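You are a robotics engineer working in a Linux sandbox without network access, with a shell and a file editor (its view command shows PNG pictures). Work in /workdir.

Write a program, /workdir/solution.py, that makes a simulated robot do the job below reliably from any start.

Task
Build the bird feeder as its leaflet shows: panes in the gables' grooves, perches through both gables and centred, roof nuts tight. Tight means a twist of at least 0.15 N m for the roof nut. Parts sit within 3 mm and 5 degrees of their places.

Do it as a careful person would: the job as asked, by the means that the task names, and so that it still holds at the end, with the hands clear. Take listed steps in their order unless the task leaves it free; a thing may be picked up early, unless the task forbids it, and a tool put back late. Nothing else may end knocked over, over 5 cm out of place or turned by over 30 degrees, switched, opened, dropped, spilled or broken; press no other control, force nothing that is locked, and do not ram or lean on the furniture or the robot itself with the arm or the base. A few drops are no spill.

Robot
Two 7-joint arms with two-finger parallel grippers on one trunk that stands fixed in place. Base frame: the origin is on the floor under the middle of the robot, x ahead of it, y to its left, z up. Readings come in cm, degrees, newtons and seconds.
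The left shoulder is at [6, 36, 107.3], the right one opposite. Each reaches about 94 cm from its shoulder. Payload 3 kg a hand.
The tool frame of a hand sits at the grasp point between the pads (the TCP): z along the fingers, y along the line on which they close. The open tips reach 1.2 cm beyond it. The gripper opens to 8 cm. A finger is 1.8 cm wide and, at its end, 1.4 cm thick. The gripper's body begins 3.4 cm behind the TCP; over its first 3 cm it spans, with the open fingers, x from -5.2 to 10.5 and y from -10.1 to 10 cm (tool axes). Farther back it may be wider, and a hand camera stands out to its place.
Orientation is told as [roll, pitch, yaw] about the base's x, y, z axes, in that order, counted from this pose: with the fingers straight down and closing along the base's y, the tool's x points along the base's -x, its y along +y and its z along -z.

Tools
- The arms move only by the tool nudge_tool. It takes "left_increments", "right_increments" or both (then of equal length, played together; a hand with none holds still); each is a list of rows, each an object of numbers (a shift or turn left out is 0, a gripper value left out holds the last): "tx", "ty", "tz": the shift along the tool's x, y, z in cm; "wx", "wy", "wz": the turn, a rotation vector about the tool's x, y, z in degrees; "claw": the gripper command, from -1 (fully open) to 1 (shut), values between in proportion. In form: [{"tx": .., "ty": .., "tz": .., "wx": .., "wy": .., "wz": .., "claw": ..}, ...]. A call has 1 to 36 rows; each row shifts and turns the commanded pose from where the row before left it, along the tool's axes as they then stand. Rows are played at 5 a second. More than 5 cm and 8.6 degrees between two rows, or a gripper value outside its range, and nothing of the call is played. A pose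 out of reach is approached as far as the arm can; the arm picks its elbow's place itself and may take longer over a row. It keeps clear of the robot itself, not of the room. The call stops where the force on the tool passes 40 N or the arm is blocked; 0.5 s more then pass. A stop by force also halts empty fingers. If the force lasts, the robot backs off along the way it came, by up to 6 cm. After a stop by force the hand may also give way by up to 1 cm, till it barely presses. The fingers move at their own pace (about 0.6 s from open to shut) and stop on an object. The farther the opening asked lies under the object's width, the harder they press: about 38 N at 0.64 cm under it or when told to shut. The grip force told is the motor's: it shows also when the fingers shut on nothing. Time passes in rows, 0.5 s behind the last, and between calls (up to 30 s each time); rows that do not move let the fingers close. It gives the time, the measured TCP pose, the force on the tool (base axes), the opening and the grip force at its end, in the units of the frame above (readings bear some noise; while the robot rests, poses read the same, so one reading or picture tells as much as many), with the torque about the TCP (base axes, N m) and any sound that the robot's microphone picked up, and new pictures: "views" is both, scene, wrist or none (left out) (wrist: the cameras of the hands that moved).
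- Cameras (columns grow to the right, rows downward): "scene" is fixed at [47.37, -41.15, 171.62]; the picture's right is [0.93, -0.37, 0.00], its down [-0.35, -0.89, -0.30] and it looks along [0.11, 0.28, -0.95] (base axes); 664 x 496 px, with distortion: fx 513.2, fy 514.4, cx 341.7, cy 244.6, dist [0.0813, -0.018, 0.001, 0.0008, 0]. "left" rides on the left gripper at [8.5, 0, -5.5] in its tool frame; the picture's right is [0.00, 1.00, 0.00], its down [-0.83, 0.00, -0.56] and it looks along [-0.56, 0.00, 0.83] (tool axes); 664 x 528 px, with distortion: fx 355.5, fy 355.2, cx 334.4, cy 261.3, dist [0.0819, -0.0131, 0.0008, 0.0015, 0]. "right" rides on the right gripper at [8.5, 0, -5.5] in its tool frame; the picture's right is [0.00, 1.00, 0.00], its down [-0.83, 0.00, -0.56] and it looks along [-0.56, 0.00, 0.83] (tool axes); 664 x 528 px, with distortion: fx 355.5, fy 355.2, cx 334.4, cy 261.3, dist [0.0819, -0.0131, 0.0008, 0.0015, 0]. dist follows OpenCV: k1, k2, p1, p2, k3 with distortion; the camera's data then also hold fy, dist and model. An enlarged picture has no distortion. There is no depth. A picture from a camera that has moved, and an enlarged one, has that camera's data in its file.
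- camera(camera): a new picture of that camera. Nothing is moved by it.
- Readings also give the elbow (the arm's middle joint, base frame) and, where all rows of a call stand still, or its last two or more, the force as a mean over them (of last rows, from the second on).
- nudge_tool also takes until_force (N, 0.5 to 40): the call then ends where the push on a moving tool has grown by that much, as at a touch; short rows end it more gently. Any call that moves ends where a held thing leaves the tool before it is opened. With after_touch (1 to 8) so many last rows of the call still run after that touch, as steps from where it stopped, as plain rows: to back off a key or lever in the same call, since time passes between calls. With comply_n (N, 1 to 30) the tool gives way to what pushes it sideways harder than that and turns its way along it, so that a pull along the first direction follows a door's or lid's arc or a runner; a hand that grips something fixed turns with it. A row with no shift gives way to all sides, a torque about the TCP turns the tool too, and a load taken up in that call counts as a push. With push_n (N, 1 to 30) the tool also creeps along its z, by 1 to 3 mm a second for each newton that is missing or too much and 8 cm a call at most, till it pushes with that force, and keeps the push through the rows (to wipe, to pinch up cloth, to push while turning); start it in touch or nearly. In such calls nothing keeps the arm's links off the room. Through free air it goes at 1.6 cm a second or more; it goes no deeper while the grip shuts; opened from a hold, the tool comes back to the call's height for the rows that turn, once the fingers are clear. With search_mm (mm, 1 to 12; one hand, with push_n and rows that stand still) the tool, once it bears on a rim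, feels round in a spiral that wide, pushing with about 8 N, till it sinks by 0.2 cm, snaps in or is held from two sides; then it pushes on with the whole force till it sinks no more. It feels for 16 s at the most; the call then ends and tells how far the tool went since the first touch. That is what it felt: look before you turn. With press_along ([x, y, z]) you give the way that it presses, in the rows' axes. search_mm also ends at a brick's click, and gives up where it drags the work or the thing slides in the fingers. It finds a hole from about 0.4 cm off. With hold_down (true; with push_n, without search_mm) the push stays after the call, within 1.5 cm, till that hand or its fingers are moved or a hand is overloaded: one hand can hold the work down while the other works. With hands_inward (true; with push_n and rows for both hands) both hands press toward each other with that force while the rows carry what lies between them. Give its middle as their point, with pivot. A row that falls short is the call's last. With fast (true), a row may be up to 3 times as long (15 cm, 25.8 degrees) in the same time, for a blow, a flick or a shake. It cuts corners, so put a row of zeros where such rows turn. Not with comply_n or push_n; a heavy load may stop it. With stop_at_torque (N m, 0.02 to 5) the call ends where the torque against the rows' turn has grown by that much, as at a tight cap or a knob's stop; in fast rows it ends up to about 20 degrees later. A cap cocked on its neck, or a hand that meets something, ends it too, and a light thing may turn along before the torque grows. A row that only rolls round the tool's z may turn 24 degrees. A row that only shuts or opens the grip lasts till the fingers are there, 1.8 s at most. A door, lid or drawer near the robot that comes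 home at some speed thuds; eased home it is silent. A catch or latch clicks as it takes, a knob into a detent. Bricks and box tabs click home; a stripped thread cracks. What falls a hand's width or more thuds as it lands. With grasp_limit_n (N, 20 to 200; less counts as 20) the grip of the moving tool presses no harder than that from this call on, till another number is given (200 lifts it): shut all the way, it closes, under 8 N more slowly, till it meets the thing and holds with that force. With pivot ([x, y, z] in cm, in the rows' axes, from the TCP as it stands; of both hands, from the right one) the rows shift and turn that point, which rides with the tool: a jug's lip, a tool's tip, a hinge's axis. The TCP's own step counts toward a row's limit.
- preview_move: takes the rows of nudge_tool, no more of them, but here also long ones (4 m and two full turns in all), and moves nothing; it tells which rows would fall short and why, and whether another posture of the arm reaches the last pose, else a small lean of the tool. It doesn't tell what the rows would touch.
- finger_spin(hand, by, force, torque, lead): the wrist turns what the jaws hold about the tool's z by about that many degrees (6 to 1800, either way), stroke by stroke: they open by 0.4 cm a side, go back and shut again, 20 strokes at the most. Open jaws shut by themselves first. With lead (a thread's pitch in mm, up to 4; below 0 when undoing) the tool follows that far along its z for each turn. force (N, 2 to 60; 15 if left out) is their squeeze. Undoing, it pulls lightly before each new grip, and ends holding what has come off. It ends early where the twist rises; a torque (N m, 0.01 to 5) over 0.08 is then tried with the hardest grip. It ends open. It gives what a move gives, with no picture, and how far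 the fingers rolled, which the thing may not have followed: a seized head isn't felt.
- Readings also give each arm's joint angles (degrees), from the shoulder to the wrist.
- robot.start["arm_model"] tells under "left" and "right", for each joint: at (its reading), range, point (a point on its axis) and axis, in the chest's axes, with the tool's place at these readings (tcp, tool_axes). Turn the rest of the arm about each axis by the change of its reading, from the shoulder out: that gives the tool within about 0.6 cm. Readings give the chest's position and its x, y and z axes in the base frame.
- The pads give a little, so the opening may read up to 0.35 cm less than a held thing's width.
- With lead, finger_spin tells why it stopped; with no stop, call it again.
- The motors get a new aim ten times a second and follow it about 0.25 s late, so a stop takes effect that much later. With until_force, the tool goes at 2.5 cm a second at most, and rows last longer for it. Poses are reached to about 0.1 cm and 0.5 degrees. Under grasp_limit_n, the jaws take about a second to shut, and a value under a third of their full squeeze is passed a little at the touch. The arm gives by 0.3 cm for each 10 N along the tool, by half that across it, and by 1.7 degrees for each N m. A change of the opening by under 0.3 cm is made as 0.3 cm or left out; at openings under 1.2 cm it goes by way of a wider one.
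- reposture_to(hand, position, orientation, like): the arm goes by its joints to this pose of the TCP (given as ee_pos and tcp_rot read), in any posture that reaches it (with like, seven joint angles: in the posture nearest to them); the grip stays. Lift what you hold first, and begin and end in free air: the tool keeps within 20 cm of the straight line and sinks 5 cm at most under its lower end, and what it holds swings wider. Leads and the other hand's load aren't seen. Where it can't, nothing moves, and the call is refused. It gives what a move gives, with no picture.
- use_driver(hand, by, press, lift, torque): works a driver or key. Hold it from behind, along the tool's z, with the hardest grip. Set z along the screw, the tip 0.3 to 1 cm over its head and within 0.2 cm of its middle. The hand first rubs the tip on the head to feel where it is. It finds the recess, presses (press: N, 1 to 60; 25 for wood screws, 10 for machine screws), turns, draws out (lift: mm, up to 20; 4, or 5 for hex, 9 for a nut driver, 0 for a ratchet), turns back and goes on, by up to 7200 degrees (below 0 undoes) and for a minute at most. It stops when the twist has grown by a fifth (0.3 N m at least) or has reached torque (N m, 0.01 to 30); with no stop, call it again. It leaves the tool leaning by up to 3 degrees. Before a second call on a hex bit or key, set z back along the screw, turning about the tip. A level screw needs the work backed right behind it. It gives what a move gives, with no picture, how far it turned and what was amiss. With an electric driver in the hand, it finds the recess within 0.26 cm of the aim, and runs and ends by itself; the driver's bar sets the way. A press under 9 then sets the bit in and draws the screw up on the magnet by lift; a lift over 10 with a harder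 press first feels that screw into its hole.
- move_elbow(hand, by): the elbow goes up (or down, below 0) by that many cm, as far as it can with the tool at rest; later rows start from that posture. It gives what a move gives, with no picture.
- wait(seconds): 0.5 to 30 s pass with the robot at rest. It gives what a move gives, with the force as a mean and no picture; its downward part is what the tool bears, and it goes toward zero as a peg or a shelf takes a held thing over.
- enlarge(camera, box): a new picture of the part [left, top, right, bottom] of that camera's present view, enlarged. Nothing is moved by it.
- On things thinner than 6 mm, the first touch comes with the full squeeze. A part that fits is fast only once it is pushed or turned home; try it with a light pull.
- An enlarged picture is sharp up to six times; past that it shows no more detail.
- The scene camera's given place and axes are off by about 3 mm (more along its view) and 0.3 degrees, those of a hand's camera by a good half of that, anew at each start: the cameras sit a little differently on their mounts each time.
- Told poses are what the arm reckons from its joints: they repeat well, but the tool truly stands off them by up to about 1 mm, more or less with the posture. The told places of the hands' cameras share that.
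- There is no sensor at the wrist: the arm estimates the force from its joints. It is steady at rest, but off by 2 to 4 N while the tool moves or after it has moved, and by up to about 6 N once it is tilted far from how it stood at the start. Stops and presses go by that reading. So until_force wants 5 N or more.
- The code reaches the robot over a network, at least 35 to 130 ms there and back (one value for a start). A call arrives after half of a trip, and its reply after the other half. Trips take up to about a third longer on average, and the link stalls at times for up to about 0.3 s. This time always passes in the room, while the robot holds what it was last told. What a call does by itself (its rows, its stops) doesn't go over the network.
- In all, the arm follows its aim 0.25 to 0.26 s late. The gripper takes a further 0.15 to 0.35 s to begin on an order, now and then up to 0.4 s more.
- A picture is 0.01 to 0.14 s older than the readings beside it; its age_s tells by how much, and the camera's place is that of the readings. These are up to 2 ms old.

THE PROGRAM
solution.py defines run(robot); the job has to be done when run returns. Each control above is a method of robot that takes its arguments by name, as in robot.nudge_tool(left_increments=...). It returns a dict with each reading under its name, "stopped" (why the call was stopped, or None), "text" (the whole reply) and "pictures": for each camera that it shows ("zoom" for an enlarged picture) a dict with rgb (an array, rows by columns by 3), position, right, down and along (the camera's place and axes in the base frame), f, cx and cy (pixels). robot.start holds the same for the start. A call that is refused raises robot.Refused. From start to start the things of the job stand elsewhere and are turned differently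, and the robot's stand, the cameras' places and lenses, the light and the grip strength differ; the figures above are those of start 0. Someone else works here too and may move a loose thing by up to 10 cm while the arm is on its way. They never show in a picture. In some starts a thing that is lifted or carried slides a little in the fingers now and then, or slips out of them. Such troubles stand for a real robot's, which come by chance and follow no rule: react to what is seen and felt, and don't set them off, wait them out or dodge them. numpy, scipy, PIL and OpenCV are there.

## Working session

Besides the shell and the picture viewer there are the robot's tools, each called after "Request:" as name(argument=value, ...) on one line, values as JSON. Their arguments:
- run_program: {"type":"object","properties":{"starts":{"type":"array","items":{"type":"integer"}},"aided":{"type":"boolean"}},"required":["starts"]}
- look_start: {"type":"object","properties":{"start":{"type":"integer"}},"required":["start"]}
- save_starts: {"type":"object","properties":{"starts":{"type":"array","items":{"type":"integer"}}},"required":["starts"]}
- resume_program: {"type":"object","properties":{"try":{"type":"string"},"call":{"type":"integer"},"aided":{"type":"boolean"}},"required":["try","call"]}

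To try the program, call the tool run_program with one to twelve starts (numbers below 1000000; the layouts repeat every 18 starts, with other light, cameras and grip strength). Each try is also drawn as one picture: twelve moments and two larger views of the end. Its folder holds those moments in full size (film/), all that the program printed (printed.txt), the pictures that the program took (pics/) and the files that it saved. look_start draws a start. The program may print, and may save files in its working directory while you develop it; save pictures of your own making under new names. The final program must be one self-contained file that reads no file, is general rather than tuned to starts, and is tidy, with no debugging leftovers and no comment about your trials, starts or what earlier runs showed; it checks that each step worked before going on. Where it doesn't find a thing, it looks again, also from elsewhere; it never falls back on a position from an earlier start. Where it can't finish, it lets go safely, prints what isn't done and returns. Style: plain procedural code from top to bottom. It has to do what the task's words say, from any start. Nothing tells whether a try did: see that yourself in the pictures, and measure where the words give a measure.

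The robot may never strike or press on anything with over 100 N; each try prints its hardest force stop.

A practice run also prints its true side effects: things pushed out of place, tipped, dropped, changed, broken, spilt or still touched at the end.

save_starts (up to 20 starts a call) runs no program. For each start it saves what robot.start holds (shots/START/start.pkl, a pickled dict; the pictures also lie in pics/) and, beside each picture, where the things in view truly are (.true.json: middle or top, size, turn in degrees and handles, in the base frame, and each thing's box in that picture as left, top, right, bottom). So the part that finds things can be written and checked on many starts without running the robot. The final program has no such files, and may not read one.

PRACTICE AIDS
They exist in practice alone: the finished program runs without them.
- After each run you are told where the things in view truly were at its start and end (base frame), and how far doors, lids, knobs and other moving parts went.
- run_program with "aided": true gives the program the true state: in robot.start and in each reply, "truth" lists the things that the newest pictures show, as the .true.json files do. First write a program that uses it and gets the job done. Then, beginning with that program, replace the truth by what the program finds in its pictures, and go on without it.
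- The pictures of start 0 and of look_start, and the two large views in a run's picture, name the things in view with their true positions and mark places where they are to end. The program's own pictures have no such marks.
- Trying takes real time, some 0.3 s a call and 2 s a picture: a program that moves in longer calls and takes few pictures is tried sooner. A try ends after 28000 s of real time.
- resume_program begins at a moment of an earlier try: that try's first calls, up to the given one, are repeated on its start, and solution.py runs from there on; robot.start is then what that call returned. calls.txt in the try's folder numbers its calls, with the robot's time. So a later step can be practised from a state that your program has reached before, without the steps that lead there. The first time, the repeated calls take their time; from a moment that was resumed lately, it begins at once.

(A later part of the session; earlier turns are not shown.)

```bash
cd /workdir; sed -n 1,480p p/40_job.py
```

```text
# ---------------------------------------------------------------- the parts, their grips and their seats

TRIES = 12
SLACK = 1.6             # how much wider than a part the jaws come to it
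TIGHT = 0.15            # N m
PITCH, STROKE = 0.1, 110
BAR_TOP = 15.6
THREAD_START, THREAD_LENGTH = 0.36, 1.35    # below a rod's tip: where a nut takes, and where the shank begins
ON_TABLE = (0.4, 0.4, 0.06, 0.1, 0.1, 2.5)
IN_HAND = [(0.3, 0.04, 0.3, 0.3, 3, 0.3), (0.6, 0.12, 0.6, 4, 8, 1.5)]
IN_SEAT = [(0.15, 0.05, 0.3, 1, 1, 0.5)]
IN_EARS = [(along, 0.05, 0.05, 0.1, 0.3, 0.3) for along in (0.08, 0.4, 1.5)]


def grips(width, places, leans=(0,), yaws=(0,)):
    """Grips as (the tool's pose in the part's frame, cost, width), from (x, z, cost), leans and yaws."""
    return [(frame((x, 0, z), (0, 0, yaw)) @ frame(turn=(0, lean, 0)) @ DOWN, cost + abs(lean) / 5, width)
            for x, z, cost in places for lean in leans for yaw in yaws]


def pinches(axis, width, xs, zs):
    """Places where a part may be pinched from any side, as (the axis along which the jaws shut, width, point)."""
    return [(axis, width, (x, 0, z)) for x in sorted({*xs, *np.negative(xs)}) for z in zs]


def seats(places, yaws=(0, 180)):
    return [[frame(place, (0, 0, yaw)) for yaw in yaws] for place in places]


# entry: how far before its seat a part first meets the feeder; short: how far before it the hand lets go;
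# sinks: how much lower it comes to rest; grips: those with which it can be brought to its seat
PARTS = {
    'floor': {'grips': grips(0.6, [(ROD_X, 14.3, 0)], (0, -15, 15), (90, 270)) + grips(0.6, [(ROD_X, 14.3, 1)], (0, -15, 15), (0, 180)),
              'pinches': []},
    'ramp': {'entry': ROD_TOP - 2, 'short': 6.8, 'grips': grips(3.4, [(-1.45, 1.4, 0), (-1.45, 1.65, 1)]),
             'pinches': pinches(1, 3.4, (0, 2.5, 4, 5.2), [0.6]) + pinches(2, 2, (0, 2.5, 5.2), [1]), 'seats': seats([(0, 0, 2)])},
    'fence': {'entry': 1.2, 'short': 0, 'grips': grips(0.6, [(0, 3.8, 0), (0, 2.8, -1)]),
              'pinches': pinches(2, 3.15, (0, 1.2, 2.4, 3.6, 4.6), [1.64]) + pinches(1, 0.6, (0, 2.4, 4.6), (0.9, 1.64, 2.4)),
              'seats': seats([(0, 4.6, 0.8), (0, -4.6, 0.8)])},
    'gable': {'entry': 1.1, 'short': 0,
              'grips': [grip for s, yaw in ((1, 0), (-1, 180)) for grip in
                        grips(1.2, [(-3.9 * s, 9.2, 0)], (0, -10, -20, -30, -40, -50), (yaw,))
                        + grips(1.2, [(3.9 * s, 9.2, 1)], (0, 10, 20, 30, 40, 50), (yaw,))],
              'pinches': pinches(2, 3.4, [6.45], [2.9]) + pinches(1, 1.2, [6.2], [2.9]) + pinches(1, 1.2, [4], (6.5, 9))
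              + pinches(1, 1.2, (0, 2.5), (1.2, 10)),
              'seats': seats([(6.8, 0, 0.9)], (90,)) + seats([(-6.8, 0, 0.9)], (-90,))},
    'pane': {'entry': 7.6, 'short': 0, 'grips': grips(0.3, [(0, 6.4, 0)], (0, -10, 10, 20)),
             'pinches': pinches(2, 7, (0, 0.9, 1.8, 2.7, 3.6, 4.5, 5.5), [3.5]) + pinches(1, 0.3, (0, 2.8, 5.6), (0.9, 3.5, 6.1)),
             'seats': seats([(0, 2.6, 4.38), (0, -2.6, 4.38)])},
    'perch': {'entry': 16.9, 'short': 2.6, 'sinks': 0.08, 'grips': grips(0.9, [(8.3, 0, 0), (8.3, 0.82, 1)], yaws=(0, 180)),
              'pinches': pinches(1, 0.9, (0, 2, 4, 6, 8.3), [0]),
              'seats': [[frame((0, 6.4 * s, 3.78), (-roll * s, 0, 0)) @ HALF_TURN for roll in (4, 8, 14)] for s in (1, -1)]},
    'roof': {'entry': 3.8, 'short': 0, 'grips': grips(1.8, [(0, 5.3, 0)]),
             'pinches': pinches(1, 1.8, (0, 3, 6, 8.5), [4.6]), 'seats': seats([(0, 0, 9.6)])},
    'bar': {'entry': ROD_TOP - 14.8, 'short': 0, 'grips': grips(1.6, [(0, 1.38, 0)]),
            'pinches': pinches(1, 1.6, (0, 3, 4.7), [0.4]) + pinches(2, 0.8, (3, 4.7), [0.4]) + pinches(0, 2.8, [0], [2.4]),
            'seats': seats([(0, 0, 14.8)])},
    'nut': {'entry': 0, 'short': 0, 'sinks': ROD_TOP - BAR_TOP, 'grips': grips(2.2, [(0, 1.9, 0)]),
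            'pinches': pinches(1, 2.2, [0], [1.25]), 'seats': seats([(ROD_X, 0, ROD_TOP), (-ROD_X, 0, ROD_TOP)], (STROKE / 2,))},
}
STEPS = ['ramp', 'fence 1', 'fence 2', 'gable 1', 'gable 2', 'pane 1', 'pane 2', 'perch 1', 'perch 2', 'roof', 'bar',
         'nut 1', 'nut 2']
LAST_CHECKS = ['nut 1', 'perch 1', 'perch 2']      # tightening the other nut may have disturbed these
SMALL = ['bar', 'nut 1', 'nut 2']
FOR_GOOD, UPRIGHT, AS_IT_LIES = range(3)            # how well a part is put aside


def part_of(name):
    return PARTS[kind_of(name)]


def feeder():
    return ['floor'] + list(riders('floor'))


def loose(but=None):
    """The small parts that are known to lie about."""
    return [name for name in SMALL if name in WORLD and name not in feeder() + [but]]


def finished_feeder(site):
    """The poses of all parts of a feeder that stands at this site."""
    places = {f'{kind} {i}': seat[0] for kind, part in PARTS.items() for i, seat in enumerate(part.get('seats', ()), 7)}
    return {'floor 7': site, **{name: site @ seat for name, seat in places.items()}}


# ---------------------------------------------------------------- finding

def first_places():
    """The parts that come in the rack and on the rest, each with its holder and its pose there."""
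    places = {name: ('rack', frame((x, 0, 0.68 if 'gable' in name else 0.6), (0, 0, 90))) for name, x in RACK_SLOTS.items()}
    return {**places, 'perch 1': ('rest', frame((0, 2.1, 1.61))), 'perch 2': ('rest', frame((0, -2.1, 1.61)))}


def riders(holder):
    """The parts that stand in or on a thing, with their poses in its frame."""
    stored = {name: place for name, (other, place) in STORED.items() if other == holder}
    return {**SEATED, **stored} if holder == 'floor' else stored


def lose(name):
    """Notes that a thing is to be looked for, first of all near its last place."""
    LOST[name] = middle_of(name, WORLD[name])[:3, 3]
    STORED.pop(name, None)


def groups():
    """What is to be seen on the table: each group maps names to poses in a frame on the table top."""
    names = ['rack', 'rest', 'floor'] + sorted(STEPS, key=lambda name: name != 'roof')
    away = list(SEATED) + list(STORED) + [name for name, _ in HELD.values()]
    return [{name: frame((0, 0, 0.45 * (kind_of(name) == 'perch'))), **riders(name)} for name in names if name not in away]


def overview(places):
    """Pictures of the table from high above, one for each (hand, x, y)."""
    pictures = []
    for hand, x, y in places:
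        if abs(reading(OTHER[hand], 'ee_pos')[1] - y) < 38:
            park(OTHER[hand])
        travel(hand, frame((x, y, 114), (0, 12, 0)) @ DOWN, opening=8, exactly=False)
        raise_elbow(hand)
        pictures.append(dict(with_colours(snapshot(hand)), place=(hand, x, y)))
        if (hand, x, y) in BEFORE:
            pictures[-1]['changed'] = changes(pictures[-1], BEFORE[hand, x, y])
    return pictures


def try_pose(group, pose, pictures):
    """Fits a group near a pose; gives the share of its edges that was found and the poses of all things."""
    start = {**WORLD, **{name: pose @ place for name, place in group.items()}}
    poses, found, _ = fit(pictures, [(list(group), frame(pose[:3, 3]), (0.5, 0.5, 0.03, 0.05, 0.05, 3))], start)
    return np.mean(sorted(found.values())[-6:]), poses


def still_there(group, pictures):
    """Whether the pictures show a group where it was last seen; its poses are brought up to date."""
    name = next(iter(group))
    if name not in WORLD or name in LOST:
        return False
    share, poses = try_pose(group, at_rest(name, WORLD[name]) @ inv(group[name]), pictures)
    if share > 0.52:
        WORLD.update(poses)
    return share > 0.52


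def close_views(name, pose):
    """Pictures of a part's surroundings from its left, from the front and from its right."""
    middle, pictures = middle_of(name, pose)[:3, 3], []
    around = middle + block(-1, 1, -1, 1, -0.3, 0.3) * (2 + np.ptp(shape_of(name)['corners'], axis=0).max() / 2)
    for bearing in (100, 180, 260):
        view = viewpoint((*middle[:2], max(middle[2], TABLE + 2)), bearing, 60, 33)
        hand = nearest_hand(view[None])
        park(OTHER[hand])
        travel(hand, within_reach(hand, view), opening=8, exactly=False)
        pictures.append(with_colours(snapshot(hand, around)))
    return pictures


def find_tumbled(name, pictures, guesses):
    """Looks for a part that may lie any way up, and then at the likeliest places from close by."""
    places, centre, visited = changed_places(name, pictures), frame(shape_of(name)['middle']), []
    if name in LOST:
        below = frame((*LOST[name][:2], TABLE + 4))[:3, 3] + RANDOM.normal(size=(len(places) // 2 + 50, 3)) * 2.5
        places = np.vstack([places, below])
    guesses = guesses + (improved(name, pictures, any_way_up(name, places)) if len(places) else [])
    for pose, share in ranked_fits(name, pictures, guesses):
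        middle = middle_of(name, pose)[:3, 3]
        if share > 0.4 and len(visited) < 3 and all(np.linalg.norm(middle - other) > 3 for other in visited):
            visited.append(middle)
            views, near = close_views(name, pose), middle + RANDOM.normal(size=(500, 3)) * 0.7
            pose, _ = ranked_fits(name, views, [pose] + improved(name, views, any_way_up(name, near)))[0]
            flips = pose @ centre @ frame(turn=180 * np.eye(4, 3, -1)) @ inv(centre)
            pose, share = ranked_fits(name, views, [flip for flip in flips if kind_of(name) != 'fence' or flip[2, 2] > -0.5])[0]
            if share > (0.5 if kind_of(name) == 'pane' else 0.62):
                bodies = [([name], middle_of(name, pose), (0.05, 0.05, 0.05, 0.5, 0.5, 0.5))]
                bodies += [([holder, *riders(holder)], WORLD[holder], np.divide(ON_TABLE, 2)) for holder in ('floor', 'rack') if holder in WORLD]
                poses = fit(views, bodies, {**WORLD, name: pose})[0]
                return {**poses, name: at_rest(name, poses[name])}
    return None


def find(group, pictures):
    """Looks for a group all over the table and notes its poses; tells whether it was found."""
    last = {name: WORLD.pop(name) for name in group if name in WORLD}
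    name, results = next(iter(group)), []
    for colour, pose in likely_poses(group, pictures):
        pose = pose @ HALF_TURN if name == 'floor' and pose[0, 0] < 0 else pose
        if colour > 0.25 and all(apart(pose, other)[0] > 1.5 for other in WORLD.values()):
            share, poses = try_pose(group, pose, pictures)
            results += [(share * (0.5 + colour), poses)] * int(share > 0.6)
    result = max(results, key=lambda entry: entry[0])[1] if results else None
    if BEFORE and len(group) == 1 and kind_of(name) in PARTS:
        along = [pose @ frame((x, 0, 0)) for pose in last.values() for x in (0, -1, 1, -2, 2, -3, 3)]
        result = find_tumbled(name, pictures, [poses[name] for _, poses in results] + along)
    WORLD.update(result or last)
    return result is not None


OVERVIEWS = [[('left', 60, 8), ('right', 60, -36)], [('right', 64, -16)], [('left', 52, -4), ('right', 66, -46)]]


def survey(needed):
    """Checks that everything lies where it was last seen, and looks for what does not.

    A small part that stays hidden is no hindrance until it is needed.
    """
    missing, seen = [group for group in groups() if not HELD or 'floor' in group], []
    for places in OVERVIEWS:
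        if missing:
            pictures = overview(places)
            seen += pictures
            if 'top' not in STATE:
                map_table(pictures)
            missing = [group for group in missing if not still_there(group, pictures)]
            missing = [group for group in missing if not find(group, pictures)]
            missing = [group for group in missing if list(group) not in (['rack'], ['rest'])]
    for name in (next(iter(group)) for group in missing):
        if name in needed or name not in SMALL:
            raise Trouble(f'the {kind_of(name)} is not to be found')
        WORLD.pop(name, None)
    if not HELD:
        LOST.clear()
        BEFORE.clear()
        BEFORE.update({picture['place']: picture for picture in seen})
        map_clutter(seen)


def refine(hand, names):
    """Corrects the pose of a group of things from a new picture; tells whether it is still there."""
    poses, found, _ = fit([snapshot(hand, corners_of(names), (0.02, 0.04))], [(names, frame(WORLD[names[0]][:3, 3]), ON_TABLE)])
    if max(found.values()) > 0.5:
        WORLD.update(poses)
    return max(found.values()) > 0.5


def calibrate(hand):
    """Finds how the hand's camera sits on its mount by looking at the floor with the wrist turned four ways."""
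    park(OTHER[hand])
    centre, pictures = WORLD['floor'][:3, 3], []
    bearing = posture(hand, raised(WORLD['floor'], 20) @ DOWN)[1]
    for twist, aside in ((85, 3), (-5, -3), (-95, 3), (-185, -3)):
        pose = frame(centre + (0, 0, 20.5), (0, 0, bearing + SIDE[hand] * twist)) @ frame((-2, aside, 0)) @ DOWN
        travel(hand, within_reach(hand, pose), opening=8)
        pictures.append(dict(snapshot(hand, corners_of(['floor'])), station=hand))
    poses, found, offsets = fit(pictures, [(feeder(), WORLD['floor'], (0.5, 0.5, 0.04, 0.08, 0.08, 3))],
                                reaches=(0.7, 0.5, 0.35, 0.25, 0.18, 0.12, 0.08, 0.08))
    if found['floor'] < 0.6:
        raise Trouble('the floor is not where it was put')
    WORLD.update(poses)
    MOUNT[hand] = offsets[hand]


# ---------------------------------------------------------------- planning

def turns_of(name):
    """The turns about the vertical that leave a thing as it is."""
    return frame(turn=np.outer({'gable': [0], 'nut': range(0, 360, 20)}.get(kind_of(name), [0, 180]), (0, 0, 1)))


def can_be_had(name, options, most=np.inf):
    """Those ways to take a part that a hand reaches and has room for, cheapest first; only one of each family.

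    A way has the tool's pose in the part's frame when it comes ('take') and once the jaws are shut ('grip').
    """
    poses = WORLD[name] @ np.array([option['take'] for option in options] + [frame()])
    everything, others = obstacles(), obstacles([name])
    points = everything[np.linalg.norm(everything - WORLD[name][:3, 3], axis=1) < 30]
    failed = sum(3 * (np.linalg.norm((poses - pose)[:, :3, 1:] * (3, 3, 1), axis=(1, 2)) < 1.5) for pose in MISSED.get(name, ()))
    costs = {hand: strain(hand, poses) + np.abs(poses[:, 1, 3] - 36 * SIDE[hand]) / 40 + failed for hand in HANDS}
    cheapest = np.minimum(*costs.values())[:-1] + [option['cost'] for option in options]
    ways, families = [], set()
    for i in np.argsort(cheapest)[:np.isfinite(cheapest).sum()]:
        option, family = options[i], options[i].get('family', i)
        if family not in families and len(families) < most and over_table(poses[i], option['opening']):
            room = clearance(poses[i], option['opening'], points, 12 * option['up'])
            caught = np.all(np.abs(carry(inv(poses[i]), others) + (0, 0, 1.1)) < (0.9, option['opening'] / 2, 2.3), axis=1)
            if room > 0.12 and not caught.any():
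                families.add(family)
                ways += [dict(option, hand=hand, cost=option['cost'] + cost[i] + 6 * max(0.7 - room, 0))
                         for hand, cost in costs.items() if cost[i] < np.inf and arm_room(hand, poses[i], everything) > 0]
    return sorted(ways, key=lambda way: way['cost'])


def upward(pose):
    """The steepest way in which the jaws can leave a pose without moving across their gap."""
    return unit((0, 0, 1) - pose[2, 1] * pose[:3, 1])


def usual_ways(name):
    """Ways to take a part with one of its own grips. At the edge of reach the jaws may come a little tilted."""
    tilts = (0,) if kind_of(name) in ('floor', 'nut') else (0, -2.5, 2.5, -5, 5) + (-7.5, 7.5) * (name not in STORED)
    return can_be_had(name, [{'take': turn @ frame(turn=(tilt, 0, 0)) @ grip, 'grip': grip, 'cost': cost + 2 * abs(tilt),
                              'width': width, 'opening': width + SLACK + 2 * abs(np.radians(tilt)) * grip[2, 3],
                              'up': upward(WORLD[name] @ turn @ grip)}
                             for grip, cost, width in part_of(name)['grips'] for turn in turns_of(name) for tilt in tilts
                             if (WORLD[name] @ turn @ grip)[2, 2] < -0.4])


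def around(axis, point, step):
    """Poses of the tool at a point that shut along an axis, from all sides and with the camera either way."""
    jaws = frame(point, [(0, 0, 90), (0, 0, 0), (90, 0, 0)][axis])
    return [jaws @ frame(turn=(0, angle, 0)) @ turn for angle in range(0, 360, step) for turn in (frame(), HALF_TURN)]


def other_ways(name):
    """Ways to pinch a part however it lies. Jaws that come askew turn it as they shut, unless they hold it by its rim."""
    options, spins = [], turns_of(name)[:9] if kind_of(name) == 'nut' else [frame()]
    skews = [(0, 0)] + [(tilt, 0) for tilt in (-8, 8, -16, 16, -24, 24)] + [(0, yaw) for yaw in (-12, 12, -25, 25)]
    for (axis, width, point), (s, spin), (tilt, yaw) in itertools.product(part_of(name)['pinches'], enumerate(spins), skews):
        skew, slant, by_rim = frame(turn=(tilt, 0, yaw)), np.radians(abs(tilt + yaw)), width > 2.5 and tilt != 0
        opening = 1.2 + (width if by_rim else width / np.cos(slant) + 1.8 * np.tan(slant))
        depths = [(frame((0, 0, reach - 1.2 + by_rim * width / 2 * np.sin(slant))), 2 * (1.2 - reach))
                  for reach in (1.2, 0.6, 0.36, 0.22, 0.1) if reach + by_rim * width * np.sin(slant) < 2]
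        for side, jaws in enumerate(around(axis, point, 15)) if opening < 8.3 else ():
            pose = WORLD[name] @ spin @ jaws @ skew
            if pose[2, 2] < -0.45 and abs(pose[2, 1]) < 0.65:
                cost = abs(point[0]) / 5 + (abs(tilt) + abs(yaw) / 2) / 4 + 8 * (1 + pose[2, 2])
                options += [{'take': spin @ jaws @ skew @ depth, 'grip': jaws @ skew @ depth if by_rim else jaws @ depth,
                             'cost': cost + shallow, 'width': width, 'opening': min(opening, 8), 'up': upward(pose),
                             'family': (axis, s, side), 'pinch': True} for depth, shallow in depths]
    return can_be_had(name, options, 24)


def plan(name, ways, goals, approach=(0, 0, 12), short=0):
    """The best of the ways to take a thing for bringing it to one of the goal poses, or None if there is none."""
    options, points, rooms, best = [], obstacles([name]), {}, {'cost': np.inf}
    for way in ways:
        ends = shifted(np.array(goals), short * unit(np.array(approach))) @ way['grip']
        costs = strain(way['hand'], ends) + strain(way['hand'], shifted(ends, approach) if approach[2] < 1 else ends)
        if 'up' in way:
            costs += np.abs(posture(way['hand'], ends)[2] - posture(way['hand'], WORLD[name] @ way['take'])[2]) / 300
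        options += [dict(way, cost=way['cost'] + costs[j], goal=j, end=ends[j])
                    for j in np.nonzero((costs < np.inf) & over_table(ends, way['width'] + SLACK))[0]]
    for option in sorted(options, key=lambda option: option['cost']):
        if option['cost'] < best['cost']:
            key = option['end'].tobytes()
            rooms[key] = rooms.get(key) or clearance(option['end'], min(option['width'] + SLACK, 8), points, approach)
            option['cost'] += 6 * max(0.7 - rooms[key], 0) if rooms[key] > 0.12 else np.inf
            best = min(best, option, key=lambda option: option['cost'])
    return best if best['cost'] < np.inf else None


def room_map(points):
    """For each cell of the table the distance to the nearest of the points, seen from above."""
    free = np.ones(GRID.shape[:2], np.uint8)
    cells = np.clip(np.rint((points[:, :2] - GRID[0, 0, :2]) / CELL).astype(int), 0, np.array(free.shape) - 1)
    free[tuple(cells.T)] = 0
    return cv2.distanceTransform(cv2.erode(free, np.ones((2, 2))), cv2.DIST_L2, 5) * CELL


def least(room, poses, points):
    """The least value of a map of the table under the points, for each of many poses."""
    return lookup(room, ((carry(poses, points)[..., :2] - GRID[0, 0, :2]) / CELL)[..., ::-1]).min(axis=-1)


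def patch(x0, x1, y0, y1, z=0.0):
    return np.array([(x, y, z) for x in np.linspace(x0, x1, int(x1 - x0) + 2) for y in np.linspace(y0, y1, int(y1 - y0) + 2)])


def in_the_way(name, sites):
    return least(room_map(carry(WORLD[name], shape_of(name)['cloud'])), sites, patch(-8.5, 8.5, -5.7, 5.7)) < 1.2


def choose_site():
    """Where to build: pointing at the robot, so that the perches go in from the front, and in both arms' reach."""
    cells = GRID[::2, ::2][STATE['rim'][::2, ::2] > 8]
    sites = np.concatenate([frame(cells, (0, 0, yaw)) for yaw in (0, -8, 8, -16, 16)])
    sites = sites[least(STATE['rim'], sites, patch(-8.5, 8.5, -5.7, 5.7)) > 1.2]
    points = obstacles(['floor', 'ramp'] + SMALL)
    fixed = room_map(points)
    room = np.minimum(least(fixed, sites, patch(-9.5, 9.5, -7.5, 7.5)), least(fixed, sites, patch(-28, -9, -8, 8)) + 2)
    tall = room_map(points[points[:, 2] > TABLE + 7.7])
    room = np.minimum(room, least(tall, sites, patch(-3.5, 3.5, -15, 15)) + 0.5)
    cost = np.where(room > 0.7, np.maximum(4 - room, 0) ** 2, np.inf) + np.abs(np.degrees(sites[:, 1, 0])) / 6
    for hand in HANDS:
        for place in ((6.8, 3.9 * SIDE[hand], 10), (0, -4.6 * SIDE[hand], 5), (4.4, 0, 18)):
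            cost += np.maximum(posture(hand, sites @ frame(place) @ DOWN)[0] - 67.5, 0) ** 2
    for name in loose() + ['ramp']:
        cost[in_the_way(name, sites)] += (6 if name == 'ramp' else 1) if usual_ways(name) or other_ways(name) else np.inf
    if not np.isfinite(cost).any():
        raise Trouble('there is no room to build')
    return sites[np.argmin(cost)]


def fit_for_later(name, pose, site, margin=0.0):
    """Whether a small part that lies at this pose is out of the way and can be taken once the feeder stands."""
    local = carry(inv(site) @ pose, shape_of(name)['cloud'])
    if pose[2, 2] < 0.9 or np.any((np.abs(local[:, 1]) < 8.6 + margin) & (local[:, 0] < 10.6 + margin)
                                  & ((local[:, 0] > -10.6 - margin) | (local[:, 2] > 2.2))):
        return False
    later = {other: place for other, place in WORLD.items() if other in SMALL + ['rack', 'rest'] and other != name}
    points = obstacles(poses={**later, **finished_feeder(site)})
    grip, _, width = part_of(name)['grips'][0]
    return any(strain(hand, take) < 6 - 5 * margin and arm_room(hand, take, points) > 0.5 + margin
               and clearance(take, width + SLACK, points) > 0.6 + margin for take in pose @ turns_of(name) @ grip for hand in HANDS)


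def free_spots(name, site):
    """Free places for a small part outside the floor's site, the roomiest near by first."""
    cells = GRID[::2, ::2][STATE['rim'][::2, ::2] > 1.5]
    yaws = (0,) if kind_of(name) == 'nut' else (0, 45, 90, 135)
    spots = np.concatenate([frame(cells, (0, 0, yaw)) for yaw in yaws])
    size = np.abs(shape_of(name)['corners']).max(axis=0)
    points = np.vstack([obstacles([name]), carry(site, patch(-9.5, 9.5, -7.5, 7.5))])
    room = np.minimum(least(room_map(points), spots, patch(-size[0], size[0], -size[1], size[1])),
                      least(STATE['rim'], spots, patch(-size[0], size[0], -size[1], size[1])))
    cost = np.maximum(3.5 - room, 0) ** 2 + np.linalg.norm(spots[:, :3, 3] - site[:3, 3], axis=1) / 12
    return spots[[i for i in np.argsort(cost) if room[i] > 1.0]]


# ---------------------------------------------------------------- taking and putting down

def holding(hand):
    return GAPS[hand][0] < reading(hand, 'finger_gap') < GAPS[hand][1]


def shut_on(hand, width, pinch=False):
    """Shuts the jaws; tells whether they hold something of about that width."""
    set_opening(hand, 0)
    GAPS[hand] = (max(width - 0.25 - 0.7 * pinch, 0.43 * width), min(width + 0.25 + 0.9 * pinch, 1.4 * width))
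    return holding(hand)


def expect_held(hand):
    if not holding(hand):
        raise Trouble(f'the {kind_of(HELD[hand][0])} is not in the hand')


def take(name, choice):
    """Looks at the thing from close above, grips it and lifts it a little."""
    hand, up = choice['hand'], choice['up']
    park(OTHER[hand])
    travel(hand, within_reach(hand, shifted(WORLD[name] @ choice['take'], 7 * up)), opening=choice['opening'])
    if not refine(hand, feeder() if name == 'floor' else [name]):
        lose(name)
        raise Trouble(f'the {kind_of(name)} is not where it was')
    goal = WORLD[name] @ choice['take']
    MISSED.setdefault(name, []).append(goal)
    if not (glide(hand, shifted(goal, 2.4 * up)) or play(hand, [shifted(goal, d * up) for d in np.linspace(2.2, 0, 10)], until_force=9)):
        settle(hand, goal, 0.4 * up, 0.08)
    elif apart(tool(hand), goal)[0] > 0.3:
        glide(hand, within_reach(hand, shifted(goal, 7 * up)))
        raise Trouble(f'the hand met something on its way to the {kind_of(name)}')
    shut_on(hand, choice['width'], 'pinch' in choice)
    HELD[hand], STATE['taken from'] = (name, inv(choice['grip'])), WORLD[name]
    STORED.pop(name, None)
    expect_held(hand)
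    MISSED[name].pop()
    glide(hand, within_reach(hand, shifted(tool(hand), 3 * up)), 0.6)
    expect_held(hand)


def let_go(hand, slack=SLACK):
    set_opening(hand, min(reading(hand, 'finger_gap') + 0.1 + slack, 8))
    HELD.pop(hand, None)


def finish_errand():
    """Does with the held thing what it was taken for."""
    while HELD:
        action, hand, goal = STATE['errand']
        park(OTHER[hand])
        action(hand, goal)


def put_down(hand, pose):
    """Sets what the hand holds down on the table and withdraws."""
    name, grip = HELD[hand]
    goal = pose @ inv(grip)
    travel(hand, raised(goal, 2))
    play(hand, list(frame(np.outer(np.arange(1.8, -0.15, -0.15), (0, 0, 1))) @ goal), until_force=7)
    let_go(hand)
    WORLD[name] = pose
    glide(hand, within_reach(hand, raised(goal, 7)))
    if pose[2, 2] < 0.99 or not refine(hand, [name]):
        lose(name)
        raise Trouble(f'the {kind_of(name)} does not stand where it was put')
```

```bash
cd /workdir; sed -n 481,1024p p/40_job.py
```

```text
def move_aside(name, site, at_least):
    """Puts a small part out of the way, if possible upright and where it can stay; tells whether it did.

    A nut that has tumbled is let go at a slant from which it falls upright, or first laid on its side.
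    """
    ways, pitches, pose = usual_ways(name) + other_ways(name), [0], WORLD[name]
    if kind_of(name) == 'nut' and pose[2, 2] < 0.9:
        pitches = [15, -15] if pose[2, 2] > -0.5 else [90, -90, 105, -105]
    standing = frame(turn=np.outer(pitches, (0, 1, 0)))
    lying = [frame(turn=(0, 0, -yaw_of(pose))) @ inv(middle_of(name, pose)) @ pose]
    spots = free_spots(name, site) if ways else []
    for level in range(UPRIGHT if name == 'ramp' else FOR_GOOD, at_least + 1):
        tried = []
        for spot in spots:
            if len(tried) < 150 and all(max(apart(spot, other)) > 1.9 for other in tried):
                tried.append(spot)
                goals = [spot @ turn @ attitude for turn in turns_of(name)
                         for attitude in (lying if level == AS_IT_LIES else standing)]
                goals = [raised(goal, -lowest(name, goal)) for goal in goals]
                choice = (level > FOR_GOOD or fit_for_later(name, spot, site, 0.4)) and plan(name, ways, goals)
                if choice:
                    STATE['errand'] = put_down, choice['hand'], goals[choice['goal']]
                    take(name, choice)
                    finish_errand()
                    return True
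    return False


@contextlib.contextmanager
def supposing(poses):
    """For planning: the things lie at these poses, and those without one are gone."""
    known = dict(WORLD)
    WORLD.clear()
    WORLD.update({name: pose for name, pose in {**known, **poses}.items() if pose is not None})
    yield
    WORLD.update(known)


def ways_out(name):
    """Shifts over the table that would let a part be pinched, then those that would at least give it more room."""
    pose, shape, points = WORLD[name], shape_of(name), obstacles([name])
    middle, cloud = middle_of(name, pose), carry(pose, shape['cloud'])
    room, near = np.minimum(room_map(points), STATE['rim'] + 1), points[np.linalg.norm(points - middle[:3, 3], axis=1) < 26]

    def gain(shift):
        stretch = min(posture(hand, shifted(middle, shift) @ DOWN)[0] for hand in HANDS)
        spare = lookup(room, ((cloud[:, :2] + shift[:2] - GRID[0, 0, :2]) / CELL)[:, ::-1])
        return np.minimum(spare, 4).mean() - max(stretch - 66, 0) / 5 - np.linalg.norm(shift) / 50

    def sunk(shift):
        local = carry(inv(shifted(pose, shift)), near)
        return np.sum((local @ shape['hull'][:, :3].T + shape['hull'][:, 3]).max(axis=1) < -0.15)

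    shifts, now, stuck = [], gain(np.zeros(3)), sunk(np.zeros(3))
    for direction in frame(turn=np.outer(range(0, 360, 10), (0, 0, 1)))[:, :3, 0]:
        for shift in np.outer(np.arange(1, 18, 0.5), direction):
            if sunk(shift) > stuck + 4 or least(STATE['rim'], shifted(middle, shift), np.zeros((1, 3))) < 3.5:
                break
            shifts.append(shift)
    tried, freeing = [], []
    for shift in sorted(shifts, key=gain, reverse=True):
        if len(tried) < 16 and all(np.linalg.norm(shift - other) > 2 for other in tried):
            tried.append(shift)
            with supposing({name: shifted(pose, shift)}):
                freeing += [shift] * any(way['cost'] < 9 for way in other_ways(name))
    return freeing + [shift for shift in tried if gain(shift) > now + 0.15]


def fingertip_poses(name, points, count=4000):
    """Hands and poses with which the shut fingertips bear on the top of a part, the best few."""
    cloud, starts = carry(WORLD[name], shape_of(name)['cloud']), []
    spots = 0.8 * cloud[RANDOM.integers(len(cloud), size=count)] + 0.2 * cloud.mean(axis=0)
    tops = np.array([cloud[np.argmax(cloud[:, 2] - 3 * np.linalg.norm(cloud[:, :2] - spot[:2], axis=1))] for spot in spots])
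    leans, yaws = RANDOM.uniform(-32, 32, (count, 3)) * (1, 1, 0), RANDOM.uniform(-180, 180, (count, 1)) * (0, 0, 1)
    lean = np.linalg.norm(leans, axis=1)
    poses = frame(tops, leans) @ frame(turn=yaws) @ DOWN @ frame(np.outer(1.2 + lean / 60, (0, 0, -1)))
    costs = np.array([strain(hand, poses) for hand in HANDS]) + np.linalg.norm(tops - cloud.mean(axis=0), axis=1) + lean / 10
    for side, i in zip(*np.unravel_index(np.argsort(costs, axis=None)[:2000], costs.shape)):
        if costs[side, i] < 18 and len(starts) < 30 and clearance(poses[i], 0, points) > 0.3:
            starts += [(HANDS[side], poses[i])] * int(arm_room(HANDS[side], poses[i], points) > 0)
    return starts


def drag(name):
    """Draws a part that is hemmed in toward more room, with the fingertips pressed on it; tells whether it did."""
    points = obstacles([name])
    points = points[np.linalg.norm(points - WORLD[name][:3, 3], axis=1) < 40]
    with supposing(dict.fromkeys(loose(name))):
        shifts, fixed = ways_out(name), obstacles([name])
    for shift, (hand, start) in itertools.product(shifts, fingertip_poses(name, points)):
        end, goal = shifted(start, shift), shifted(WORLD[name], shift)
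        if strain(hand, end) < 8 and clearance(end, 0, fixed, -shift) > 0.3 and arm_room(hand, end, fixed) > 0:
            swept = room_map(np.vstack([carry(shifted(goal, -part * shift), shape_of(name)['cloud']) for part in (0, 0.3, 0.6)]))
            for small in loose(name):
                if least(swept, WORLD[small], shape_of(small)['cloud']) < 1:
                    move_aside(small, middle_of(name, goal), AS_IT_LIES)
            park(OTHER[hand])
            travel(hand, within_reach(hand, raised(start, 3)), opening=0)
            play(hand, [raised(start, height) for height in np.arange(2.8, -1, -0.2)], until_force=6)
            glide(hand, shifted(tool(hand), shift), 0.4, push_n=7, press_along=list(-start[2, :3]))
            glide(hand, within_reach(hand, raised(tool(hand), 6)))
            WORLD[name] = goal
            lose(name)
            return True
    return False


def clear_away(name, site):
    if not move_aside(name, site, AS_IT_LIES):
        raise Trouble(f'the {kind_of(name)} ' + ('had to be drawn out first' if drag(name) else 'cannot be cleared away'))


def on_top(name):
    """Whether a part has come to lie on the floor of the feeder or on what stands there."""
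    return lowest(name, WORLD[name]) > 1 and in_the_way(name, WORLD['floor'])


def set_up_floor():
    """Clears the building site and stands the floor on it."""
    site = choose_site()
    for name in loose() + ['ramp']:
        if in_the_way(name, site) or on_top(name):
            clear_away(name, site)
    goals = [site, site @ HALF_TURN]
    choice = plan('floor', usual_ways('floor'), goals)
    if not choice:
        raise Trouble('the floor is out of reach')
    if not any(np.all(np.less(apart(WORLD['floor'], goal), (1.5, 5))) for goal in goals):
        STATE['errand'] = put_down, choice['hand'], goals[choice['goal']]
        take('floor', choice)
        finish_errand()
    if WORLD['floor'][0, 0] < 0:
        WORLD['floor'] = WORLD['floor'] @ HALF_TURN


# ---------------------------------------------------------------- assembling

def side_view(hand, names, steep=False):
    """A picture of the things by a hand that stands off to its own side of the feeder."""
    points = corners_of(names)
    bearing, elevation, distance = (120, 55, 48) if steep else (95, 30, 42)
    pose = viewpoint((points.min(axis=0) + points.max(axis=0)) / 2, SIDE[hand] * bearing, elevation, distance)
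    if apart(tool(hand), pose)[0] > 4:
        travel(hand, pose, opening=8, exactly=False)
    return snapshot(hand, points)


def measure(hand):
    """Measures the held part and the feeder against each other."""
    name = HELD[hand][0]
    pictures = [snapshot(hand, corners_of([name] + feeder()), (0.02, 0.04))]
    for steep in (True, False) if kind_of(name) in ('perch', 'roof') else (False,):
        pictures.append(aligned(side_view(OTHER[hand], [name] + feeder(), steep), feeder() + [name]))
    poses, found, _ = surest_fit(pictures, name, tool(hand), IN_HAND, (feeder(), WORLD['floor'], ON_TABLE))
    if min(found[name], found['floor']) < 0.45:
        raise Trouble(f'the {kind_of(name)} and the feeder are not where they should be')
    WORLD.update(poses)
    HELD[hand] = name, inv(tool(hand)) @ poses[name]


def way_out(name):
    """The direction in which a part leaves its seat."""
    return -WORLD['floor'][:3, 0] if kind_of(name) == 'perch' else np.array([0, 0, 1.0])


def before_seat(hand, seat, distance):
    """The tool's pose that holds its part at this distance before the seat."""
    name, grip = HELD[hand]
    return shifted(WORLD['floor'] @ seat, distance * way_out(name)) @ inv(grip)


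def line_up(hand, seat):
    name = HELD[hand][0]
    hover = part_of(name)['entry'] + 0.7
    travel(hand, before_seat(hand, seat, hover + 0.5))
    for _ in range(3):
        measure(hand)
        distance, angle = apart(tool(hand), before_seat(hand, seat, hover + 0.5))
        if distance < 0.3 and angle < 1.5:
            break
        settle(hand, before_seat(hand, seat, hover + 0.5), 0.4 * way_out(name))
    settle(hand, before_seat(hand, seat, hover - 0.3), 0.4 * way_out(name))


def pushes_feeder(hand, poses):
    """Goes through the poses a few at a time while the other hand watches; stops if the feeder gives way."""
    places = []
    for first in range(0, len(poses) + 10, 10):
        picture = snapshot(OTHER[hand], corners_of(feeder()), (0.02, 0.04))
        places.append(fit([picture], [(feeder(), WORLD['floor'], (1, 0.4, 0.1, 0.1, 0.1, 2.5))])[0]['floor'])
        if apart(places[0], places[-1])[0] > 0.45:
            return True
        if play(hand, poses[first:first + 10], until_force=8):
            break
    return False


def slide_home(hand, seat):
    """Slides the part in until it bears; gives the distance that is left."""
    name = HELD[hand][0]
    entry, short = part_of(name)['entry'], part_of(name)['short']
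    step = entry - THREAD_LENGTH if kind_of(name) in ('ramp', 'roof', 'bar') else np.inf
    left, end, poses = entry + 0.4, short or -0.25, []
    while left > end:
        circle = np.zeros(3)
        if abs(left - step) < 0.16:     # small circles ease the holes over the step below the rods' threads
            left, angle = left - 0.006, 0.7 * len(poses)
            circle = (0.09 + 0.03 * np.sin(angle / 2.5)) * np.array([np.cos(angle), np.sin(angle), 0])
        else:
            left -= 0.14 if left > entry - 1.4 or left < end + 0.9 else 0.45
        poses.append(shifted(before_seat(hand, seat, max(left, end)), circle))
    if kind_of(name) != 'perch':
        play(hand, poses, until_force=8)
    elif pushes_feeder(hand, poses):
        return np.inf
    return (tool(hand)[:3, 3] - before_seat(hand, seat, short)[:3, 3]) @ way_out(name)


def off_seat(name):
    """How far a part lies off its seat, in the seat's axes, as both hands' cameras see it from the sides."""
    pictures = [side_view(hand, feeder()) for hand in sorted(HANDS, key=lambda h: reading(h, 'ee_pos')[2])]
    others = [other for other in feeder() if other != name]
    WORLD.update(fit(pictures, [(feeder(), WORLD['floor'], (0.5, 0.5, 0.06, 0.1, 0.1, 6))])[0])
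    pictures = [aligned(picture, feeder()) for picture in pictures]
    spreads = IN_EARS if kind_of(name) == 'perch' else IN_SEAT
    poses, found, _ = surest_fit(pictures, name, WORLD[name], spreads, (others, WORLD['floor'], np.divide(ON_TABLE, 4)))
    if found['floor'] < 0.35:
        raise Trouble('the feeder is not where it was')
    if found[name] < 0.35:
        SEATED.pop(name)
        lose(name)
        raise Trouble(f'the {kind_of(name)} is not seen in its seat')
    return inv(poses['floor'] @ SEATED[name]) @ poses[name]


def centre_perch(name, sticks_out):
    """Takes a perch that lies in both gables by its near end and slides it to the middle."""
    out = way_out(name)
    goal = WORLD['floor'] @ frame(SEATED[name][:3, 3] - (9.4, 0, 0), (0, -48, 0)) @ DOWN @ HALF_TURN
    start, hand = shifted(goal, sticks_out * out), nearest_hand(goal[None])
    park(OTHER[hand])
    travel(hand, shifted(start, 5 * out), opening=0.9 + SLACK)
    glide(hand, start, 0.8, until_force=9)
    if shut_on(hand, 0.9):
        glide(hand, shifted(tool(hand), -sticks_out * out), 0.3, until_force=12)
    let_go(hand)
    glide(hand, shifted(goal, 6 * out))


def roll(hand, angle, step=22, **options):
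    """Turns the hand about its fingers, clockwise as seen from above; tells whether it was stopped."""
    count = int(abs(angle) / step) + 1
    rows = [{'wz': float(angle / count)}] * count
    return bool(call('nudge_tool', **{f'{hand}_increments': rows}, **options)['stopped'])


def grip_anew(hand, pose):
    """Opens the fingers a little, turns back to the pose and shuts them on the nut again."""
    HELD.pop(hand, None)
    set_opening(hand, 3)
    roll(hand, wrap(lean_and_yaw(tool(hand))[1] - lean_and_yaw(pose)[1]))
    play(hand, [pose] * 2)
    if not shut_on(hand, 2.2):
        raise Trouble('the nut is not on its rod')


def upright(pose):
    return frame(pose[:3, 3], (0, 0, lean_and_yaw(pose)[1])) @ DOWN


def screw_on(hand, seat):
    """Runs the nut down most of its thread in strokes that keep the fingers off the hanger's loop."""
    play(hand, [before_seat(hand, seat, -depth) for depth in np.arange(0.28, 0.56, 0.04)], until_force=5)
    top = upright(before_seat(hand, seat, -THREAD_START))
    for stroke in range(19):
        if stroke:
            grip_anew(hand, raised(top, -PITCH * stroke * STROKE / 360))
        roll(hand, STROKE, stop_at_torque=0.45)


def dragged(hand, name):
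    """Whether the nut in the fingers has taken the feeder round with it."""
    poses, _, _ = fit([snapshot(hand, corners_of(feeder()), (0.02, 0.04))], [(feeder(), WORLD[name], (0.1, 0.1, 0.04, 0.1, 0.1, 10))])
    turned = yaw_of(inv(WORLD['floor']) @ poses['floor']) < -4
    if turned:
        WORLD.update(poses)
    return turned


def tighten(name):
    """Turns a nut until trial twists keep meeting the tight torque, or it drags the feeder, which takes more."""
    grip, _, width = PARTS['nut']['grips'][0]
    hand = nearest_hand(WORLD[name] @ grip @ frame(turn=[(0, 0, 0), (0, 0, STROKE)]))
    park(OTHER[hand])
    travel(hand, raised(WORLD[name] @ grip, 5), opening=width + SLACK)
    if not refine(hand, feeder()):
        raise Trouble('the feeder is not where it was')
    pose, met, tight = upright(WORLD[name] @ grip), [], False
    if glide(hand, pose, 0.8, until_force=9):
        raise Trouble('the hand met something on its way to the nut')
    while not tight and len(met) < 20:
        grip_anew(hand, pose)
        met.append(roll(hand, 10, 8, stop_at_torque=TIGHT + 0.02))
        tight = dragged(hand, name)
        for _ in range(1 if met[-1] else 6):
            if not tight:
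                roll(hand, 16, 9, stop_at_torque=0.45)
                tight = dragged(hand, name)
        tight = tight or sum(met[-5:]) > 3
    let_go(hand)
    glide(hand, raised(tool(hand), 5), 1.5)
    if not tight:
        raise Trouble('the nut does not get tight')


def insert(hand, seat):
    """Brings the held part into its seat and lets go of it."""
    name = HELD[hand][0]
    part = part_of(name)
    if kind_of(name) == 'perch':        # it lines up beyond the table's edge, so it comes by way of the feeder's side
        beside = before_seat(hand, shifted(seat, (0, 0.7 * seat[1, 3], 0)), 3)
        travel(hand, raised(beside, max(height_needed(hand, [beside]) - beside[2, 3], 0)), exactly=False)
    for _ in range(4):
        line_up(hand, seat)
        left = slide_home(hand, seat)
        expect_held(hand)
        if left < 0.17:
            break
        glide(hand, before_seat(hand, seat, part['entry'] + 1.2), 0.8)
    else:
        raise Trouble(f'the {kind_of(name)} does not go in')
    if kind_of(name) == 'nut':
        screw_on(hand, seat)
    let_go(hand)
    SEATED[name] = raised(seat, -part.get('sinks', 0))
    WORLD[name] = WORLD['floor'] @ SEATED[name]
    if kind_of(name) == 'perch':
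        glide(hand, shifted(tool(hand), 3 * way_out(name)), 0.8)
        centre_perch(name, part['short'])
    else:
        glide(hand, within_reach(hand, raised(tool(hand), max(TABLE + 21 - reading(hand, 'ee_pos')[2], 4))), 1.5)


def plan_seat(name, ways):
    """The best of the ways to take a part for one of its free seats, with that seat; or None."""
    part = part_of(name)
    free = [seat for variants in part['seats'] for seat in variants
            if all(apart(seat, other)[0] > 2 or kind_of(taken) != kind_of(name) for taken, other in SEATED.items())]
    choice = plan(name, ways, [WORLD['floor'] @ seat for seat in free], way_out(name) * max(part['entry'], 12), part['short'])
    return choice and dict(choice, seat=free[choice['goal']])


def next_grip(giver):
    """How the other hand is to take the held part over: with a grip for its seat, or else by one of its ends."""
    name, held = HELD[giver][0], inv(HELD[giver][1])
    fingers, body = carry(held, hand_points(reading(giver, 'finger_gap'), 1)), shape_of(name)['cloud']

    def possible(options):
        ways = []
        for turn, grip, cost, width in options:
            pose, opening = turn @ grip, width + SLACK
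            if abs(pose[:3, 2] @ held[:3, 2]) < 0.65 and clearance(pose, opening, body, -8 * pose[:3, 2]) > 0.3:
                room = clearance(pose, opening, fingers, -12 * pose[:3, 2])
                ways += [{'hand': OTHER[giver], 'take': pose, 'grip': grip, 'width': width, 'cost': cost + 4 * (3 - room)}] * int(room > 1.5)
        return ways

    ends = [(frame(), jaws, abs(point[2] - shape_of(name)['middle'][2]), width) for axis, width, point in part_of(name)['pinches']
            for jaws in around(axis, point, 90) if axis == 1 and jaws[0, 2] * point[0] < -4]
    choice = plan_seat(name, possible([(turn, *grip) for grip in part_of(name)['grips'] for turn in turns_of(name)]))
    choice = choice or min(possible(ends), key=lambda way: way['cost'], default=None)
    if not choice:
        raise Trouble(f'the {kind_of(name)} cannot be handed over')
    return choice


def meeting(giver, take):
    """The pose of a part, low over a free stretch of the table, at which both hands are at ease with it."""
    name = HELD[giver][0]
    tools = {giver: inv(HELD[giver][1]), OTHER[giver]: take}
    between = Rotation.align_vectors([(0, 1, 0)], [tools['right'][:3, 2] - tools['left'][:3, 2]])[0].as_rotvec(degrees=True)
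    turns = np.array([frame(turn=(roll, 0, yaw)) @ frame(turn=(0, pitch, 0)) for roll in (0, -15, 15) for yaw in (0, -25, 25)
                      for pitch in range(0, 360, 15)]) @ frame(turn=between) @ frame(-shape_of(name)['middle'])
    cells = GRID[::6, ::6][STATE['rim'][::6, ::6] > 9]
    poses = (frame(cells + (0, 0, 24))[:, None] @ turns).reshape(-1, 4, 4)
    points = obstacles([name])
    cost = np.repeat(np.maximum(12 - least(room_map(points[points[:, 2] > TABLE + 3.5]), frame(cells), np.zeros((1, 3))), 0), len(turns)) / 2
    for hand, grip in tools.items():
        fingers = (poses @ grip)[:, :3, 2]
        cost += strain(hand, poses @ grip) + strain(hand, poses @ grip @ frame((0, 0, -12)))
        cost += 20 * np.maximum(fingers[:, 2] + 0.7, 0) + 20 * np.maximum(fingers[:, 0], 0) + np.abs(poses[:, 1, 3]) / 15
    pose = poses[np.argmin(cost)]
    stands = [(hand, pose @ grip @ frame((0, 0, -back))) for hand, grip in tools.items() for back in (0, 6, 12)]
    return raised(pose, 2 + max(height_needed(hand, [stand]) - stand[2, 3] for hand, stand in stands))


def look_at_held(hand):
    """Finds how a part that was pinched hangs in the fingers; gives by how much that differs from the thought."""
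    name, thought = HELD[hand]
    pictures = [with_colours(snapshot(h, corners_of([name]) + RANDOM.normal(size=(len(corners_of([name])), 3)))) for h in HANDS]
    guesses = tool(hand) @ frame(*RANDOM.normal(size=(2, 3000, 3)) * np.array([[(0.5, 0.2, 0.4)], [(8, 20, 6)]])) @ thought
    WORLD.pop(name)
    WORLD[name], share = ranked_fits(name, pictures, [tool(hand) @ thought] + improved(name, pictures, guesses))[0]
    if share < 0.5:
        raise Trouble(f'the {kind_of(name)} is not seen in the hand')
    HELD[hand] = name, inv(tool(hand)) @ WORLD[name]
    return apart(inv(thought), inv(HELD[hand][1]))


def hand_over(giver, _):
    """Passes the held part to the other hand in the air."""
    name, taker, choice = HELD[giver][0], OTHER[giver], next_grip(giver)
    travel(giver, meeting(giver, choice['take']) @ inv(HELD[giver][1]))
    travel(taker, WORLD[name] @ choice['take'] @ frame((0, 0, -12)), opening=choice['width'] + SLACK)
    expect_held(giver)
    distance, angle = look_at_held(giver)
    if distance > 0.7 or angle > 8:
        raise Trouble(f'the {kind_of(name)} hangs askew in the fingers')
    goal = WORLD[name] @ choice['take']
    stopped = glide(taker, goal @ frame((0, 0, -3.5))) or glide(taker, goal, 0.5, until_force=9)
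    if stopped or apart(tool(taker), goal)[0] > 0.35 or not shut_on(taker, choice['width']):
        set_opening(taker, choice['width'] + SLACK)
        glide(taker, goal @ frame((0, 0, -12)))
        raise Trouble(f'the {taker} hand did not get hold of the {kind_of(name)}')
    let_go(giver)
    HELD[taker] = name, inv(choice['grip'])
    STATE['errand'] = (insert, taker, choice['seat']) if 'seat' in choice else (hand_over, taker, None)
    glide(giver, tool(giver) @ frame((0, 0, -12)))
    expect_held(taker)


def fetch(name):
    """Takes a part and brings it to a free seat; one that lies badly is first freed, set up or passed between the hands."""
    choice = plan_seat(name, usual_ways(name))
    at_least = AS_IT_LIES if kind_of(name) == 'nut' else UPRIGHT
    if not choice and name in SMALL + ['ramp'] and move_aside(name, WORLD['floor'], at_least):
        raise Trouble(f'the {kind_of(name)} had to be set up first')
    if not choice:
        ways = other_ways(name) if kind_of(name) != 'nut' else []
        choice = plan_seat(name, [way for way in ways if way['cost'] < ways[0]['cost'] + 3]) or next(iter(ways), None)
        if (not ways or ways[0]['cost'] > 9) and drag(name):
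            raise Trouble(f'the {kind_of(name)} had to be drawn out first')
    if not choice:
        raise Trouble(f'the {kind_of(name)} cannot be taken from where it lies')
    STATE['errand'] = (insert, choice['hand'], choice['seat']) if 'seat' in choice else (hand_over, choice['hand'], None)
    take(name, choice)
    finish_errand()


def check_seat(name):
    """Looks whether a part sits in its place; a perch that does not is centred, another part is to be taken out."""
    offset = off_seat(name)
    distance, angle = apart(frame(), offset)
    if distance < (0.17 if kind_of(name) == 'perch' else 0.25) and (angle < 4 or kind_of(name) in ('perch', 'nut')):
        return
    if kind_of(name) == 'perch':
        centre_perch(name, offset[0, 3])
    elif kind_of(name) != 'nut':
        STORED[name] = 'floor', SEATED.pop(name) @ offset
    raise Trouble(f'the {kind_of(name)} is {distance * 10:.0f} mm and {angle:.0f} degrees off its place')


def install(name):
    if name not in SEATED:
        for small in loose(name):
            if on_top(small):
                clear_away(small, WORLD['floor'])
            elif 'ramp' in SEATED and not fit_for_later(small, WORLD[small], WORLD['floor']):
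                move_aside(small, WORLD['floor'], FOR_GOOD)
        fetch(name)
    if kind_of(name) == 'nut':
        tighten(name)
    check_seat(name)


def recover():
    """Opens the hands that hold nothing; one that has lost its part also backs away from it."""
    for hand in HANDS:
        slipped = hand in HELD and not holding(hand)
        if slipped:
            name = HELD.pop(hand)[0]
            lose(name)
            WORLD[name] = STATE['taken from']
        if hand not in HELD and reading(hand, 'finger_gap') < 7:
            set_opening(hand, min(reading(hand, 'finger_gap') + 1.2, 8))
        if slipped:
            glide(hand, within_reach(hand, tool(hand) @ frame((0, 0, -7))))


def do(step, *arguments):
    """Does a step after a look over the table; after trouble it looks again and tries once more."""
    for tries_left in range(TRIES - 1, -1, -1):
        try:
            survey(arguments)
            finish_errand()
            return step(*arguments)
        except (Trouble, STATE['robot'].Refused) as trouble:
            print(f'{trouble}' + '; trying again' * bool(tries_left))
            recover()
    raise Trouble('giving up')


def calibrate_both():
    for hand in HANDS:
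        calibrate(hand)


def withdraw():
    """Puts down what is still in a hand, in its holder or on a free spot, and takes both hands away."""
    for hand, (name, grip) in list(HELD.items()):
        holder, place = first_places().get(name, ('floor', None))
        slots = [] if place is None else list(WORLD[holder] @ place @ turns_of(name))
        spots = [frame(spot[:3, 3], (0, 0, yaw)) @ DOWN @ grip for spot in free_spots(name, WORLD['floor'])[:40] for yaw in (0, 90, 180, 270)]
        way = {'hand': hand, 'grip': inv(grip), 'width': reading(hand, 'finger_gap'), 'cost': 0}
        for goals in filter(None, (slots, [raised(spot, 0.3 - lowest(name, spot)) for spot in spots])):
            choice = hand in HELD and plan(name, [way], goals)
            with contextlib.suppress(Trouble, STATE['robot'].Refused):
                if choice:
                    put_down(hand, goals[choice['goal']])
    for hand in HANDS:
        with contextlib.suppress(Trouble, STATE['robot'].Refused):
            park(hand)


def assemble(steps):
    for index, name in enumerate(steps):
        try:
            do(install, name)
        except Trouble:
            return steps[index:]
    return []


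def run(robot):
    STATE.update(robot=robot, reading=dict(robot.start))
    STATE['clutter'] = np.array([(x, y, 91) for x in range(46, 92, 2) for y in range(-70, 30, 2)])
    STORED.update(first_places())
    try:
        do(set_up_floor)
        do(calibrate_both)
        left_over = assemble(STEPS + LAST_CHECKS)
    except Trouble:
        left_over = STEPS
    withdraw()
    print('Not done: ' + ', '.join(left_over) if left_over else 'The feeder is built.')
```

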